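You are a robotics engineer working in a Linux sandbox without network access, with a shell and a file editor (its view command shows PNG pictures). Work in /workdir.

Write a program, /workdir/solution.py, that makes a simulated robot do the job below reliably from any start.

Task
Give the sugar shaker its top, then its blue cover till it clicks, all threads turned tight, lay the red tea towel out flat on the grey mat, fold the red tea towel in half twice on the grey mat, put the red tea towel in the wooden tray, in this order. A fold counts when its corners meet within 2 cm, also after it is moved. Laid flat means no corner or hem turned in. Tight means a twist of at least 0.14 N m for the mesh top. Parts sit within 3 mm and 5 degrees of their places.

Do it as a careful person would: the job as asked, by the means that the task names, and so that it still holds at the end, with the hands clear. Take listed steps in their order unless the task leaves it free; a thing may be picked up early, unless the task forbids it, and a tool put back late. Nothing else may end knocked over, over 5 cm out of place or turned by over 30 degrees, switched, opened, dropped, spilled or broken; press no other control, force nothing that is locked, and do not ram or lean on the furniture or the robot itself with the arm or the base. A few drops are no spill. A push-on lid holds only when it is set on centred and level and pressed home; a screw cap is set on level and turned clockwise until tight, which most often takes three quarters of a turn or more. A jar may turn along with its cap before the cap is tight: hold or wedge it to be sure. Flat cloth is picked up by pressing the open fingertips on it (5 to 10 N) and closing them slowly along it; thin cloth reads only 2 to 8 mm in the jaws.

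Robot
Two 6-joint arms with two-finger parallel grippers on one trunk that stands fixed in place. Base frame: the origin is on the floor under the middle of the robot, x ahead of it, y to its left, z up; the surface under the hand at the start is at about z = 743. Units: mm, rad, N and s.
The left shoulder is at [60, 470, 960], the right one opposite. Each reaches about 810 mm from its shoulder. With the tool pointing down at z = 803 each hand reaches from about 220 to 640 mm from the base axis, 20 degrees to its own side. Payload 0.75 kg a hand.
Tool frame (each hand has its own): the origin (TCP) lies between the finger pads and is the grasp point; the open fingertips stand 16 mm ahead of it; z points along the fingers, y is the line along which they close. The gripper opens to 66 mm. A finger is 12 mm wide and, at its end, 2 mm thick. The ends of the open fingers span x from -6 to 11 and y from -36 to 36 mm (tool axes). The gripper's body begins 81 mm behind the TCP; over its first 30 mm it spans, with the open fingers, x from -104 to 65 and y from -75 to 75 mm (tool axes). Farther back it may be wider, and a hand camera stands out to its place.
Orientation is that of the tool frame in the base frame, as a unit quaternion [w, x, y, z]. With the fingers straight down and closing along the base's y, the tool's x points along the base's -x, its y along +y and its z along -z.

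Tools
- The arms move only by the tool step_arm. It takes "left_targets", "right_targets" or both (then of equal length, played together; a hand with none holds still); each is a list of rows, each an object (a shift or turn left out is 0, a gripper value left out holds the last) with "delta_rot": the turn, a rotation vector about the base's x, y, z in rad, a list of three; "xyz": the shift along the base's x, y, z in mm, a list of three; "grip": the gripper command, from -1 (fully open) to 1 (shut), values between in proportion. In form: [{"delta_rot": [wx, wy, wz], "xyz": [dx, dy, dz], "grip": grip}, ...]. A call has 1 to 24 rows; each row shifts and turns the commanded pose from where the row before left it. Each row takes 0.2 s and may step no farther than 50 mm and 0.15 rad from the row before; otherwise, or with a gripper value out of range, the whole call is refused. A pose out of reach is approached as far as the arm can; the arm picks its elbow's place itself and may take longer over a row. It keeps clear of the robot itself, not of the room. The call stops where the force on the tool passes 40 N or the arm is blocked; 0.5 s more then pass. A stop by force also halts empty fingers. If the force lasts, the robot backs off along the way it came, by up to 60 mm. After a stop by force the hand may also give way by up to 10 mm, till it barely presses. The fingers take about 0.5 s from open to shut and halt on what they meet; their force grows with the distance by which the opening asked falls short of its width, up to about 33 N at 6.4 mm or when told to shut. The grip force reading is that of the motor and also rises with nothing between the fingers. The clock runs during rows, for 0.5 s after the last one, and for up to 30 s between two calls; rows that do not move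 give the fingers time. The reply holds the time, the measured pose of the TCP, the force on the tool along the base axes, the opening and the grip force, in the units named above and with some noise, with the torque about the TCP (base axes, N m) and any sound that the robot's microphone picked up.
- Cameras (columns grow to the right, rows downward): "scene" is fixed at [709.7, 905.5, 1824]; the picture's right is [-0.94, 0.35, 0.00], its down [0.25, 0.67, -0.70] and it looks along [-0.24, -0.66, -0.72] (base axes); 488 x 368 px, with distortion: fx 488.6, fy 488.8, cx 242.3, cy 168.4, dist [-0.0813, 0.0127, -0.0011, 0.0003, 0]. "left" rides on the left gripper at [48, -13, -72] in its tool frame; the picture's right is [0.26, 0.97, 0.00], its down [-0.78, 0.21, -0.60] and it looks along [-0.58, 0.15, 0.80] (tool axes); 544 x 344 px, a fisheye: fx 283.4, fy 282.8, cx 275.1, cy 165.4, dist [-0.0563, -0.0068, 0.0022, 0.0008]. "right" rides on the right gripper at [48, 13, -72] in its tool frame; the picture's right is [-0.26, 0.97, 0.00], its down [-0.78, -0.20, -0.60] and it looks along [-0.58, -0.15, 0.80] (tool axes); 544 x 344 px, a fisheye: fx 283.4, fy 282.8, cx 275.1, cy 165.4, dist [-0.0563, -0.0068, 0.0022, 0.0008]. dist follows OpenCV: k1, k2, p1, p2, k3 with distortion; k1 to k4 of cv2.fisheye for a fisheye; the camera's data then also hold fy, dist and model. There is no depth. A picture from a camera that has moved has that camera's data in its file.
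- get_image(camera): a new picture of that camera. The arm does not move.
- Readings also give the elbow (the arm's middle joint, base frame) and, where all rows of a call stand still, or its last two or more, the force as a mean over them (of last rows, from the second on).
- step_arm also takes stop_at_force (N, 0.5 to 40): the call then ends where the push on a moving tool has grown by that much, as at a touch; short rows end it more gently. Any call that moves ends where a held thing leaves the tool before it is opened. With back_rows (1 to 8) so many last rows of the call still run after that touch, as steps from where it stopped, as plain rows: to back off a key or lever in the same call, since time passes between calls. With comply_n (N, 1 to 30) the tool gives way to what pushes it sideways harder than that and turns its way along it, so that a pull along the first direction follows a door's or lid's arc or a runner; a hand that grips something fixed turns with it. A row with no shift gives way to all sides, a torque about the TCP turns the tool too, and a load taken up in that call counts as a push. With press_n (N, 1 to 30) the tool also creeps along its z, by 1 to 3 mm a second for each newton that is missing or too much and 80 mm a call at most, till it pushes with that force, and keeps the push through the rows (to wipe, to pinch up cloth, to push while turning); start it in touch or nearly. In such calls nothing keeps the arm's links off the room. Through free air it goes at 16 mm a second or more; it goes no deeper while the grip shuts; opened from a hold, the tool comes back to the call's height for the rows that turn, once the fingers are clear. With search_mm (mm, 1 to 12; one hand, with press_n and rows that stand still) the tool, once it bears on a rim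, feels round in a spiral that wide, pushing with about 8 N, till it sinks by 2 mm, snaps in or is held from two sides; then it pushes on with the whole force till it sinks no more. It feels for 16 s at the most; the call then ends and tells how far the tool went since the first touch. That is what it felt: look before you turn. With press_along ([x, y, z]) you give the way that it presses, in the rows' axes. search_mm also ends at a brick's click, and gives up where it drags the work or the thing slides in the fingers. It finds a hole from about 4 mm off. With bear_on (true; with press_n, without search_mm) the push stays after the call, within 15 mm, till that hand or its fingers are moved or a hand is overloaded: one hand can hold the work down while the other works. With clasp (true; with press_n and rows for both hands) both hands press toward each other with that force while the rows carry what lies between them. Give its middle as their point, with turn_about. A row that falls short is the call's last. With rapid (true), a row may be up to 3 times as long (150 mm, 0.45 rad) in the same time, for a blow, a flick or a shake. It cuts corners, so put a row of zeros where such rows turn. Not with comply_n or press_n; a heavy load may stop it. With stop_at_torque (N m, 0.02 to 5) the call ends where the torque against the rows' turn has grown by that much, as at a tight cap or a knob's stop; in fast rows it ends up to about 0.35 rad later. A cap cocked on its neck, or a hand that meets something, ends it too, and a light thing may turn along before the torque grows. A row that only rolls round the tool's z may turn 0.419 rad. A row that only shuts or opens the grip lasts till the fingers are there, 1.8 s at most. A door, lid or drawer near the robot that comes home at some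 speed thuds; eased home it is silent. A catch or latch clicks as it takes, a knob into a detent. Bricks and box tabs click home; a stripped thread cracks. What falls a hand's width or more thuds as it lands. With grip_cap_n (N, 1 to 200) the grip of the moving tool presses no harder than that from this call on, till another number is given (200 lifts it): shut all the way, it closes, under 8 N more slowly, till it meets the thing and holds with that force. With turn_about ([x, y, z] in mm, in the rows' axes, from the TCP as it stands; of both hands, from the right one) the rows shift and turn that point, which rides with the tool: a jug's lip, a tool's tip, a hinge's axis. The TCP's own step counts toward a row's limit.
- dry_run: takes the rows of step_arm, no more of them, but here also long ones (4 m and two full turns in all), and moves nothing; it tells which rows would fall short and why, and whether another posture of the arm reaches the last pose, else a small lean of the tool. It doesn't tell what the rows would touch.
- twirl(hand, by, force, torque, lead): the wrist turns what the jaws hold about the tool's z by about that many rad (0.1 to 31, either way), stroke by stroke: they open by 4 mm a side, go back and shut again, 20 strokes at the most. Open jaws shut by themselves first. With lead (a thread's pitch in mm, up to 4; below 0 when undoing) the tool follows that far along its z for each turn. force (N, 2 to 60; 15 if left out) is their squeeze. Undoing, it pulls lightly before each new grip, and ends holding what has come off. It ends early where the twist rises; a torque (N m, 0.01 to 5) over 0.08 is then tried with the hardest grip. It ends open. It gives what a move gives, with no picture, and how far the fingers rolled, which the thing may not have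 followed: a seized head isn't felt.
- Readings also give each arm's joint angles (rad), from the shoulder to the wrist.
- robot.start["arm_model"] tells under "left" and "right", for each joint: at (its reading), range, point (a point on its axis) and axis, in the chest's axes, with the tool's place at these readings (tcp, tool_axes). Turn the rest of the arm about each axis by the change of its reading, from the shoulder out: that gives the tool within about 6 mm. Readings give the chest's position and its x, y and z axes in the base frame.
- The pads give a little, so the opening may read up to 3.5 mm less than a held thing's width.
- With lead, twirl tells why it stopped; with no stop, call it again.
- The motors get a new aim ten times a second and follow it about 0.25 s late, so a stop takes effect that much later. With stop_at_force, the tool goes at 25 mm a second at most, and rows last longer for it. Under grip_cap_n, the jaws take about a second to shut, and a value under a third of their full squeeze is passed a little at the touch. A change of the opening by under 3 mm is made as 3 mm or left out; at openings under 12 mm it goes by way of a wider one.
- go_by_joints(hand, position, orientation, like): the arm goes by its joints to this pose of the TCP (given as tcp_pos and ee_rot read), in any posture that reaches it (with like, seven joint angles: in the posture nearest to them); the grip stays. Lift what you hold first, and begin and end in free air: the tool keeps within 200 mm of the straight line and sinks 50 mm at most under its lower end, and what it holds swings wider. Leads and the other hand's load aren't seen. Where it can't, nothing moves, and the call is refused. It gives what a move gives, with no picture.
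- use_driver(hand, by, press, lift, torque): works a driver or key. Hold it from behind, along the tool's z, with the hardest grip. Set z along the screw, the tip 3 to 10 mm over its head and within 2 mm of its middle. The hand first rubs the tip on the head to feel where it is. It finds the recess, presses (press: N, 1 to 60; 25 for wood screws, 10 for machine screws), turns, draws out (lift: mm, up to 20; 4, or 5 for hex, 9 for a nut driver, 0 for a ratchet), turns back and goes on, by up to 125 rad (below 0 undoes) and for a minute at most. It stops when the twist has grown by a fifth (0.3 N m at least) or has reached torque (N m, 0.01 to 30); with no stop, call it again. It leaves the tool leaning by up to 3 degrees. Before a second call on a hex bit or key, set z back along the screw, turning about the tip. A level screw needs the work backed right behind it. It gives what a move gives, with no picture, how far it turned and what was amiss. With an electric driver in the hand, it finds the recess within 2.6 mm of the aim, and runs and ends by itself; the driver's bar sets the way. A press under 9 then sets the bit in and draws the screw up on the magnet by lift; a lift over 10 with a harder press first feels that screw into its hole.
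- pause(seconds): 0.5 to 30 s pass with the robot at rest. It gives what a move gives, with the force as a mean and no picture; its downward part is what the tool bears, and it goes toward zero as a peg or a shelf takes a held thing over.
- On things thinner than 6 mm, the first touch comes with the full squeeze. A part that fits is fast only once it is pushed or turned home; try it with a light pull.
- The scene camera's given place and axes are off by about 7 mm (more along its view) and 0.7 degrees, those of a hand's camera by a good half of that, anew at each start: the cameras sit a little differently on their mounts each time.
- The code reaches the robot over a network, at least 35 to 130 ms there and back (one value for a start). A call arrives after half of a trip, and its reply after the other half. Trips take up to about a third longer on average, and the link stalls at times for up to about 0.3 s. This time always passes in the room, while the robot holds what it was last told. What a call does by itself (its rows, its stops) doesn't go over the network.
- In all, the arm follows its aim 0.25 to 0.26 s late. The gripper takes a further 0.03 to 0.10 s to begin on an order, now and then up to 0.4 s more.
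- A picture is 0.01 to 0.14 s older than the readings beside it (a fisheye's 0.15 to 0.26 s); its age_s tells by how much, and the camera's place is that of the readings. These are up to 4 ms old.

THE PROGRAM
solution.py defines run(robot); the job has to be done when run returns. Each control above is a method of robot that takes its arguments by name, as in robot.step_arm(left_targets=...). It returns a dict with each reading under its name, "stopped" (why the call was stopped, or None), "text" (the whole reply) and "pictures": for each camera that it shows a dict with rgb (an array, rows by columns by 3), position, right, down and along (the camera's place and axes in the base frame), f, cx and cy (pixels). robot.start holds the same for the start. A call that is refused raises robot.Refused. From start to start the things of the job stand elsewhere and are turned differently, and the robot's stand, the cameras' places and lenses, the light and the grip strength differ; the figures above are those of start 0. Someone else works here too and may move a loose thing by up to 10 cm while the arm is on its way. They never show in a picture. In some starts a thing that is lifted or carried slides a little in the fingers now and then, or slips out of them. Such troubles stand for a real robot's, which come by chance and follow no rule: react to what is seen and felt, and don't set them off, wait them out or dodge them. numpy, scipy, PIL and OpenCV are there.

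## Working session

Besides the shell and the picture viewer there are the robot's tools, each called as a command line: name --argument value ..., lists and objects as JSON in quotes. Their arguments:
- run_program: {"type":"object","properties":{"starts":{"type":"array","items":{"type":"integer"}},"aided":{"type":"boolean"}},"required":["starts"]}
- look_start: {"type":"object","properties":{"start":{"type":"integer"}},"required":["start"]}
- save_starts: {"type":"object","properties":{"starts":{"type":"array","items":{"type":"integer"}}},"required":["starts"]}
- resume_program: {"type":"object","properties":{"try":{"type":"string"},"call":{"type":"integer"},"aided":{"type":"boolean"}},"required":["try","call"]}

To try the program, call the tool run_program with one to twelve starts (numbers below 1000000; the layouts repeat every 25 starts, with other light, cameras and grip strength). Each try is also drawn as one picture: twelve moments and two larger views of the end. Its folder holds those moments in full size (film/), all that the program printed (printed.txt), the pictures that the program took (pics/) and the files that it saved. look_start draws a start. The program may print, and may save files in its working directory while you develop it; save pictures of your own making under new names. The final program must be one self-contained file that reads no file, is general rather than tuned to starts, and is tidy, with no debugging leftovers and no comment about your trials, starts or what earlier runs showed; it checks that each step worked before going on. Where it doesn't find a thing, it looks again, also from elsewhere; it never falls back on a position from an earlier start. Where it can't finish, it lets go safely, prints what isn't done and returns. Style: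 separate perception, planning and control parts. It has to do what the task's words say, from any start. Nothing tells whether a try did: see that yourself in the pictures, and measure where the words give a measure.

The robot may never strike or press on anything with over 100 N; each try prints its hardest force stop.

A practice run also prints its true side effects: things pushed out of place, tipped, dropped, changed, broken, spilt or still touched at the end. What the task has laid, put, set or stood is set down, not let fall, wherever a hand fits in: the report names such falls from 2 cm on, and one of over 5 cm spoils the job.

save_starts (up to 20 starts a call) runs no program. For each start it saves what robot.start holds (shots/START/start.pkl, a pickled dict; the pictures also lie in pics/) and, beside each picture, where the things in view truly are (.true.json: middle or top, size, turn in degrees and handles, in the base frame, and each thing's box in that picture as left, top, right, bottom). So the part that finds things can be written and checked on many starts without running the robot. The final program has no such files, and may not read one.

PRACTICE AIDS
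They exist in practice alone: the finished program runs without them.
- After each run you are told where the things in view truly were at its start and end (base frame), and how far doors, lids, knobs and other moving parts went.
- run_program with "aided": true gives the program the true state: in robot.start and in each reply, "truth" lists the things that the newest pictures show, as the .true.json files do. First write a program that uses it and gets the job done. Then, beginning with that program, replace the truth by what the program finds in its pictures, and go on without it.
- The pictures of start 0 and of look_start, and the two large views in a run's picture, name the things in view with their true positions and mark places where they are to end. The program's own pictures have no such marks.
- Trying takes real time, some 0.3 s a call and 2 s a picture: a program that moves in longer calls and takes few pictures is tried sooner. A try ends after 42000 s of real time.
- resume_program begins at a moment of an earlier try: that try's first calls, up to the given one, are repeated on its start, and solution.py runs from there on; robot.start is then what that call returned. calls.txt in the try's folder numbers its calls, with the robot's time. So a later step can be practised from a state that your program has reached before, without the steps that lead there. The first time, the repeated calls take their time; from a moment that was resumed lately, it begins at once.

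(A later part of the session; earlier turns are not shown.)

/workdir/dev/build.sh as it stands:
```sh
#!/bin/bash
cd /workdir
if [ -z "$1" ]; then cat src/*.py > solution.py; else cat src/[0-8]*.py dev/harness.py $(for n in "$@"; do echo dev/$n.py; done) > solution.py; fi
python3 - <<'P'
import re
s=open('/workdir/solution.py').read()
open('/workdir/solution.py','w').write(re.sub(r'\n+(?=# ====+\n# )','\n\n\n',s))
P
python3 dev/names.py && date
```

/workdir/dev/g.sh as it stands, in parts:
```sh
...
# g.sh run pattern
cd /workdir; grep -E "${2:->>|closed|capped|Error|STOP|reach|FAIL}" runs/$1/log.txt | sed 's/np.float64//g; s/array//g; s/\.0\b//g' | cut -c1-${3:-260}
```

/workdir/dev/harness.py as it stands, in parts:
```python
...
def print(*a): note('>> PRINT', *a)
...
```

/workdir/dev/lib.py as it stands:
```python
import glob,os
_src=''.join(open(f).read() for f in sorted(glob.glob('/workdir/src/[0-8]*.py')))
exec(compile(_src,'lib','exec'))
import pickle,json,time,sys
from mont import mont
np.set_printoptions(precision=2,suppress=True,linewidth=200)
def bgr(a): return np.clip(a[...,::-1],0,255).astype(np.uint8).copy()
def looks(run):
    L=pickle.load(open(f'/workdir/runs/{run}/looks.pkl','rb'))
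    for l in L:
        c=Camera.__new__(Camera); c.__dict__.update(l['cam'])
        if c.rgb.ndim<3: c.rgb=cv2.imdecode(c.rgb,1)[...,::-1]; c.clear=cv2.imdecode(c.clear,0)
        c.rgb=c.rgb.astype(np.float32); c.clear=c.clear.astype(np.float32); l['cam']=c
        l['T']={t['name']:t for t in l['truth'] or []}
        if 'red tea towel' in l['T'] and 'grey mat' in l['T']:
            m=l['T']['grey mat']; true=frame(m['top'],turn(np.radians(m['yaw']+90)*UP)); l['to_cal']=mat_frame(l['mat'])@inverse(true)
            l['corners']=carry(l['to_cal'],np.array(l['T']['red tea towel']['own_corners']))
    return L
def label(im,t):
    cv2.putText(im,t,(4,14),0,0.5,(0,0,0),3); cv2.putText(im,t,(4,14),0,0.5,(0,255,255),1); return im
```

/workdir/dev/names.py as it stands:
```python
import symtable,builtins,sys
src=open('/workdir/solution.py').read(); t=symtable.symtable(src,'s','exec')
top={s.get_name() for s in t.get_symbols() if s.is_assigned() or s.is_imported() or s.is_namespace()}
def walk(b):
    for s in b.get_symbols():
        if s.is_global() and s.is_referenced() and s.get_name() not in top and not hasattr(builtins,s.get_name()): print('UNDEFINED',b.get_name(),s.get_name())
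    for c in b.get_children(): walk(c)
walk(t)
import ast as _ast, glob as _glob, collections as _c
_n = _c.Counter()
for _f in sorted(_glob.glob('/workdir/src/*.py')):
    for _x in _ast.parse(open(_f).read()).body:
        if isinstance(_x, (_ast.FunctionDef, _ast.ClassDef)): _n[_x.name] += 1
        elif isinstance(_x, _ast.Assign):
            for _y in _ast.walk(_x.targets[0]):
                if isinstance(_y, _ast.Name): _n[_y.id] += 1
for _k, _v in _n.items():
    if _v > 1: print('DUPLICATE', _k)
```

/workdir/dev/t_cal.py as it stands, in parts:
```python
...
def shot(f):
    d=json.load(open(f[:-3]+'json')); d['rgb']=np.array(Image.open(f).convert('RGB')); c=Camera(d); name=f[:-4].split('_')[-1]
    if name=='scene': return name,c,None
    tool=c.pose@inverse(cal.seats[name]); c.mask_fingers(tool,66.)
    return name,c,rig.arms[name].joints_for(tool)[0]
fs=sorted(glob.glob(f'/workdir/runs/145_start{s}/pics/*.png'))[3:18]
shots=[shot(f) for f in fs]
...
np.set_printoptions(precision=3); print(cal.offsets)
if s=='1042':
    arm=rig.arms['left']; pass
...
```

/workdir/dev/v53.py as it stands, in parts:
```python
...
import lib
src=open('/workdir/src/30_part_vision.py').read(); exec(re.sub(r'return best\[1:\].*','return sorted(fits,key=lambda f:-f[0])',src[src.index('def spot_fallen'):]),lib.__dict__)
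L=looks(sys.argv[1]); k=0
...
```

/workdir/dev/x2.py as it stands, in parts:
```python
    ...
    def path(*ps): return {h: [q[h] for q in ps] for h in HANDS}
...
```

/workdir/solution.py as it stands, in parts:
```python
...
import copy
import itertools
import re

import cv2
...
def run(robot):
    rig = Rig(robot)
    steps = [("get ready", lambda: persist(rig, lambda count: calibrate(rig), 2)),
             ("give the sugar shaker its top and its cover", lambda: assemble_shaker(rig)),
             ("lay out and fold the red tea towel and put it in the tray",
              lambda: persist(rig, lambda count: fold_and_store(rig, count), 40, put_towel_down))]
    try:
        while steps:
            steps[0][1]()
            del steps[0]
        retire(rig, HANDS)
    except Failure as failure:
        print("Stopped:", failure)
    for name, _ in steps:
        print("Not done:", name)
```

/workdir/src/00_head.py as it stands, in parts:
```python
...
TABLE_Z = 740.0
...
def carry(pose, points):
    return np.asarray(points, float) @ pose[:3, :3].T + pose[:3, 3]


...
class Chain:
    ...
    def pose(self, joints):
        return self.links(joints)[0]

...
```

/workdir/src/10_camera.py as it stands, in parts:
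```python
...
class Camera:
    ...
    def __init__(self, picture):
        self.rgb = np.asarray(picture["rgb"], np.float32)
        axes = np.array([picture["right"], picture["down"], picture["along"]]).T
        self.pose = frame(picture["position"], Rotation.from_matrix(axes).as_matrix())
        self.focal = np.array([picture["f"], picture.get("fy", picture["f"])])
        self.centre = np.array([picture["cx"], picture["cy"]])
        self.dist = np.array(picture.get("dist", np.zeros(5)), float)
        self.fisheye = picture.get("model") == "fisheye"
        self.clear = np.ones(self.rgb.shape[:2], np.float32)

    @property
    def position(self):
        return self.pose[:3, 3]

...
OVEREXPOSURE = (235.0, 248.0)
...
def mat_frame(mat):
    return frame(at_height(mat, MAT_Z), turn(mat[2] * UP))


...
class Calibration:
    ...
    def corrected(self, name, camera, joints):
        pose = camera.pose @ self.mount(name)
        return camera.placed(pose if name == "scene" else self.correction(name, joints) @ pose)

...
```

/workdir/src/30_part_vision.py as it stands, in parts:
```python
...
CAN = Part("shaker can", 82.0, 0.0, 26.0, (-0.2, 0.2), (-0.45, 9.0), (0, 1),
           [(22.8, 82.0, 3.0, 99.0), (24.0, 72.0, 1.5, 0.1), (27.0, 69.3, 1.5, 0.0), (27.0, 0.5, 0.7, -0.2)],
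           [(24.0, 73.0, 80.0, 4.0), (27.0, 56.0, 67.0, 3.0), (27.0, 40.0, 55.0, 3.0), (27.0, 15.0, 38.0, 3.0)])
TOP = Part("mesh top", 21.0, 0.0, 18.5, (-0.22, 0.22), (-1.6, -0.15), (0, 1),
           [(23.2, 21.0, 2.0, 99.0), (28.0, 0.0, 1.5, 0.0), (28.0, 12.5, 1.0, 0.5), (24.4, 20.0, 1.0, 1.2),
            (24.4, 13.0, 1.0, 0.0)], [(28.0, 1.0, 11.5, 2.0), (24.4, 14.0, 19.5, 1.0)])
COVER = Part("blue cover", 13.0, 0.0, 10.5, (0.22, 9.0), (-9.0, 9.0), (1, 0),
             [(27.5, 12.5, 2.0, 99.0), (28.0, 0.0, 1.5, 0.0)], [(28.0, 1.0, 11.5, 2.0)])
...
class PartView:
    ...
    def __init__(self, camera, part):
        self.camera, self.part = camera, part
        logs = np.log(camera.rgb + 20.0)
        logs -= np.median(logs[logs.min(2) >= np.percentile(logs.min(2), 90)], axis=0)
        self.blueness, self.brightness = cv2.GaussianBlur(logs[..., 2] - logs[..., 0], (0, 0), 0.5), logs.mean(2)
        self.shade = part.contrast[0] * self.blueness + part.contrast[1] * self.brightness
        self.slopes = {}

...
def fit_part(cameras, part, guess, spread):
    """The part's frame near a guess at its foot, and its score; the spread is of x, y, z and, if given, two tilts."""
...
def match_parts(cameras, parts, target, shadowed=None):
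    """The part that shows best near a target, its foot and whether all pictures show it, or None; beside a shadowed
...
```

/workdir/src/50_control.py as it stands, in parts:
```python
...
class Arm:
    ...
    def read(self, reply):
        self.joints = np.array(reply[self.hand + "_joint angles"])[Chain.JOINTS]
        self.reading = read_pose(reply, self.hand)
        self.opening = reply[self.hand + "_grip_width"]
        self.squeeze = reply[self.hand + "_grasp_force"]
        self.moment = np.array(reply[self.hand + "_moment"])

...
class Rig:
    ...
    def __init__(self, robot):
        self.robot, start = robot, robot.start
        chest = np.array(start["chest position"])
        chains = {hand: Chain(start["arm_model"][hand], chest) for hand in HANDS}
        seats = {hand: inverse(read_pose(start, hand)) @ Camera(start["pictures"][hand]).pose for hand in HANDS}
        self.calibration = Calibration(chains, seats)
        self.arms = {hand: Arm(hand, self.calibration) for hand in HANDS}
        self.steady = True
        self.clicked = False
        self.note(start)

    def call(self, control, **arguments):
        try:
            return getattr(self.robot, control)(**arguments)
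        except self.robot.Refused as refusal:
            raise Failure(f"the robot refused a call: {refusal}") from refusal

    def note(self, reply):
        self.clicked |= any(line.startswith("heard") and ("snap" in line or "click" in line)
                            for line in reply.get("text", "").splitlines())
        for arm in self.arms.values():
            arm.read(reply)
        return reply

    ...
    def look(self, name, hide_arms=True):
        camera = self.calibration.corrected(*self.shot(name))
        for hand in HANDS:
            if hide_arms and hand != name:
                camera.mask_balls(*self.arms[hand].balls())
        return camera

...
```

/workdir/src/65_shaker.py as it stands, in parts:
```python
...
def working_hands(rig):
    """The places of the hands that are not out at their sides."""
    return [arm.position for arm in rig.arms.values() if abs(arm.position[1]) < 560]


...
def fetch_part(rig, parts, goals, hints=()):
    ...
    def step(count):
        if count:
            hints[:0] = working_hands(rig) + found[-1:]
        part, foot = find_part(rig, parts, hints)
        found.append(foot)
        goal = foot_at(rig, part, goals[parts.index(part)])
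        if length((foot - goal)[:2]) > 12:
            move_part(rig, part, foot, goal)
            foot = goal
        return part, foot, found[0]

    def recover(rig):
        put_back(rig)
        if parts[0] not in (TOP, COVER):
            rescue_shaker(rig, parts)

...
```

View /workdir/view/a.png

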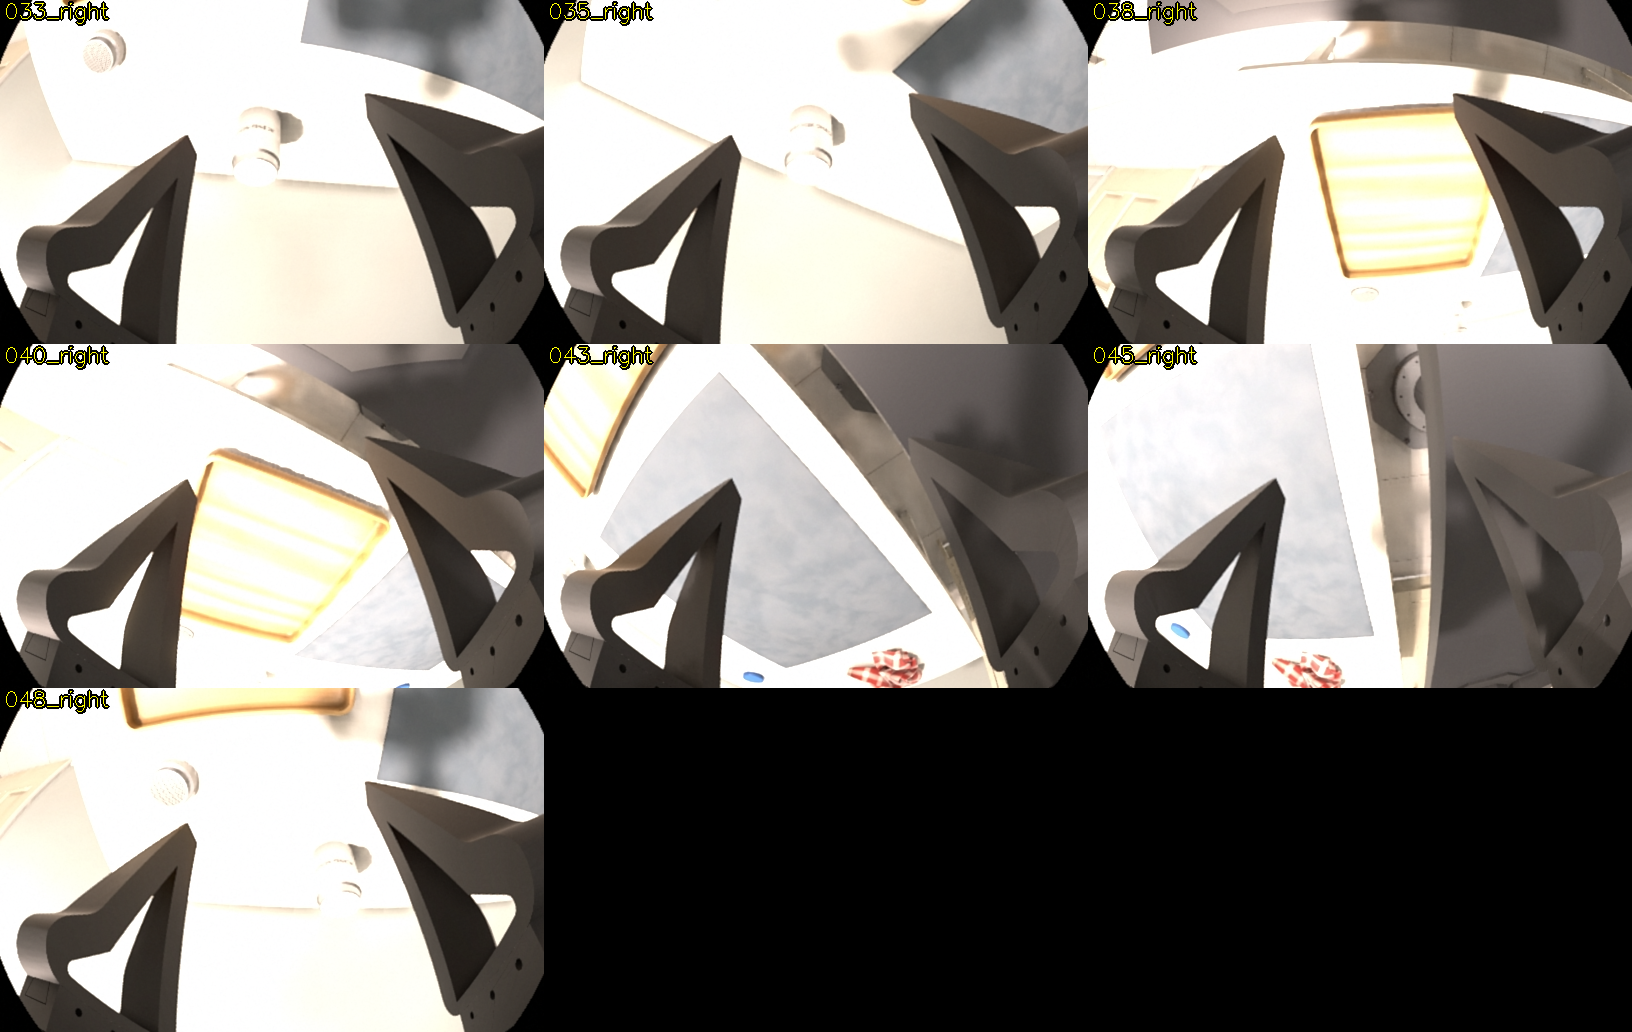

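```bash
cd /workdir/dev; cat > t_can.py <<'P'
exec(open('t_cal.py').read().split("if s=='1042'")[0].replace('145_start','147_start'))
can=carry(mat_frame(cal.mat),np.array([734-443,-231-40,-3.]))
fs=sorted(glob.glob('/workdir/runs/147_start1049/pics/*right.png'))[8:24]
for a,b in zip(fs[::2],fs[1::2]):
    cams=[cal.corrected(*shot(f)) for f in (a,b)]; o=[a[-13:-10]]
    c=cams[0]; d=c.pose[:3,2]; tgt=c.position+d*(TABLE_Z+60-c.position[2])/d[2]
    for con in ((0,1),(2,8),(10,30)):
        part=CAN._replace(contrast=con)
        q,sc=fit_part(cams,part,can,(3,3,2)); m=match_parts(cams,[part],tgt); o+=['|',round(sc,2),m and (np.round(m[1]),round(fit_part(cams,part,m[1],(3,3,2))[1],2))]
    print(*o,flush=True)
P
timeout 70 python3 t_can.py 1049 | sed 's/np.float64//g;s/array//g'
```

```text
[134, 94, 104, 76, 67, 85, 86, 74, 72, 86, 78, 70, 66, 92, 77] [444.31  46.53   0.01]
{'left': ([ 0.012,  0.001, -0.   , -0.07 ,  0.01 ,  0.017]), 'right': ([-0.01 ,  0.003, -0.01 ,  0.053, -0.009,  0.038])}
033 | 0.27 None | 0.58 (([ 739., -224.,  741.]), (0.58)) | 0.65 (([ 739., -224.,  741.]), (0.65))
038 | 0.04 None | 0.16 (([ 424., -424.,  741.]), (0.43)) | 0.24 (([ 158., -592.,  741.]), (0.63))
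043 | 0.0 None | 0.01 (([ 420., -240.,  743.]), (0.42)) | 0.02 (([150.,  18., 741.]), (0.47))
048 | 0.25 None | 0.52 (([ 738., -224.,  742.]), (0.53)) | 0.61 (([ 738., -224.,  741.]), (0.61))
061 | 0.12 None | 0.31 (([495., -29., 742.]), (0.49)) | 0.34 (([495., -29., 742.]), (0.54))
074 | 0.0 None | 0.01 (([ 616., -434.,  738.]), (0.63)) | 0.01 (([ 615., -435.,  740.]), (0.66))
086 | 0.14 None | 0.27 (([ 306., -131.,  740.]), (0.44)) | 0.3 (([ 320., -323.,  742.]), (0.52))
098 | 0.14 None | 0.28 (([372.,  49., 741.]), (0.56)) | 0.34 (([371.,  49., 741.]), (0.61))
```

```bash
cd /workdir; cp -r src dev/src_146; python3 - <<'P'
import sys
sys.path.insert(0,'dev'); from ed import sub
sub('src/10_camera.py',"""        self.clear = np.ones(self.rgb.shape[:2], np.float32)
""","""        self.clear = np.ones(self.rgb.shape[:2], np.float32)
        self.washed_out = False
""")
sub('src/30_part_vision.py',"""        self.shade = part.contrast[0] * self.blueness + part.contrast[1] * self.brightness
""","""        lightness = 2 * self.blueness + 8 * self.brightness if camera.washed_out else self.brightness
        self.shade = part.contrast[0] * self.blueness + part.contrast[1] * lightness
""")
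sub('src/50_control.py',"""        self.clicked = False
        self.note(start)""","""        self.clicked = False
        self.suspects_glare = False
        self.note(start)""")
sub('src/50_control.py',"""        camera = self.calibration.corrected(*self.shot(name))
""","""        camera = self.calibration.corrected(*self.shot(name))
        camera.washed_out = self.suspects_glare and np.mean(camera.rgb.min(2) > OVEREXPOSURE[0]) > 0.1
""")
sub('src/65_shaker.py',"""            hints[:0] = working_hands(rig) + found[-1:]
""","""            hints[:0] = working_hands(rig) + found[-1:]
        if count and parts == [CAN] and not found:
            rig.suspects_glare = True
            hints.clear()
""")
sub('src/65_shaker.py',"""        if parts[0] not in (TOP, COVER):
""","""        if parts[0] not in (TOP, COVER) and (found or parts != [CAN]):
""")
P
dev/build.sh; cp solution.py dev/final_148.py; python3 - <<'P'
s=open('dev/final_148.py').read()
s=s.replace("import itertools\n","import itertools\nimport time\n",1)
s=s.replace("        self.steady = True\n        self.clicked = False\n","        self.steady = True\n        self.clicked = False\n        self.cut_off = time.time() + 13 * 60\n",1)
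s=s.replace("    def call(self, control, **arguments):\n","    def call(self, control, **arguments):\n        if time.time() > self.cut_off:\n            raise TimeoutError('cut off: no practice time left')\n",1)
s=s.replace("            del steps[0]\n","            del steps[0]\n            if len(steps) == 1:\n                raise TimeoutError('cut off: shaker done')\n",1)
s+="    raise TimeoutError('practice build')\n"
open('solution.py','w').write(s)
P
python3 -c "import solution"
```

```text
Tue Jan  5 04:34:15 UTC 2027
```

run_program --starts '[1049]' --aided true

```text
start 1049: the program crashed; ended at 600 s after 430 calls; force stops 0; side effects: none; picture: runs/148_start1049/film.png
truly, at the start (base frame, mm): shaker can middle [734.0, -231.0, 781.0], turned -65.0 degrees; mesh top middle [631.0, -424.0, 750.0], turned -67.0 degrees; blue cover middle [731.0, 278.0, 746.0], turned -120.0 degrees; red tea towel middle [428.0, 441.0, 762.0], its own corners [[390.0, 415.0, 742.0], [424.0, 327.0, 741.0], [496.0, 342.0, 770.0], [512.0, 543.0, 741.0]], 26% lying open; grey mat top [443.0, 40.0, 743.0], turned -90.0 degrees; linen tray top [415.0, -365.0, 745.0], turned -85.0 degrees; tea towel middle [68.0, 1048.0, 913.0], its own corners [[-46.0, 881.0, 911.0], [-41.0, 883.0, 913.0], [-42.0, 890.0, 914.0], [-42.0, 894.0, 916.0]], 26% lying open
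truly, at the end (base frame, mm): shaker can middle [710.0, -239.0, 781.0], turned -33.0 degrees; mesh top middle [710.0, -239.0, 822.0], turned -160.0 degrees; blue cover middle [710.0, -239.0, 832.0], turned -126.0 degrees; red tea towel middle [428.0, 441.0, 762.0], its own corners [[390.0, 415.0, 742.0], [424.0, 327.0, 741.0], [496.0, 342.0, 770.0], [512.0, 543.0, 741.0]], 26% lying open; grey mat top [443.0, 40.0, 743.0], turned -90.0 degrees; linen tray top [415.0, -365.0, 745.0], turned -85.0 degrees; wooden tray middle [415.0, -365.0, 752.0], turned -85.0 degrees
Setback: the shaker can was not found
Setback: the mesh top is not where it was
Setback: the mesh top is not where it was
Setback: the fingers did not get round the mesh top
Setback: the fingers did not get round the mesh top
Setback: the fingers did not get round the mesh top
Setback: the fingers did not get round the mesh top
Setback: the fingers did not get round the mesh top
Setback: the fingers did not get round the mesh top
Setback: the mesh top does not sit down on the can
Traceback (most recent call last):
  File "solution.py", line 2559, in run
    raise TimeoutError('cut off: shaker done')
TimeoutError: cut off: shaker done
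```

```bash
cd /workdir; cp dev/final_146.py solution.py
```

```text
(no output)
```

```bash
cd /workdir; dev/build.sh; cmp solution.py dev/final_148.py && echo same; python3 -c "import solution; print(solution.run)"; awk 'length>120' solution.py | wc -l; grep -n "truth\|open(\|pickle\|imwrite\|TimeoutError\|cut_off\|import time" solution.py; diff runs/147_start1052/solution.py solution.py; tail -16 solution.py; rm -rf __pycache__
```

```text
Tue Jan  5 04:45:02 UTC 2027
same
<function run at 0x7fbcf6e46d40>
0
6d5
< import time
184a184
>         self.washed_out = False
732c732,733
<         self.shade = part.contrast[0] * self.blueness + part.contrast[1] * self.brightness
---
>         lightness = 2 * self.blueness + 8 * self.brightness if camera.washed_out else self.brightness
>         self.shade = part.contrast[0] * self.blueness + part.contrast[1] * lightness
1045c1046
<         self.cut_off = time.time() + 72 * 60
---
>         self.suspects_glare = False
1049,1050d1049
<         if time.time() > self.cut_off:
<             raise TimeoutError('cut off: no practice time left')
1078a1078
>         camera.washed_out = self.suspects_glare and np.mean(camera.rgb.min(2) > OVEREXPOSURE[0]) > 0.1
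1595a1596,1598
>         if count and parts == [CAN] and not found:
>             rig.suspects_glare = True
>             hints.clear()
1606c1609
<         if parts[0] not in (TOP, COVER):
---
>         if parts[0] not in (TOP, COVER) and (found or parts != [CAN]):

def run(robot):
    rig = Rig(robot)
    steps = [("get ready", lambda: persist(rig, lambda count: calibrate(rig), 2)),
             ("give the sugar shaker its top and its cover", lambda: assemble_shaker(rig)),
             ("lay out and fold the red tea towel and put it in the tray",
              lambda: persist(rig, lambda count: fold_and_store(rig, count), 40, put_towel_down))]
    try:
        while steps:
            steps[0][1]()
            del steps[0]
        retire(rig, HANDS)
    except Failure as failure:
        print("Stopped:", failure)
    for name, _ in steps:
        print("Not done:", name)
```

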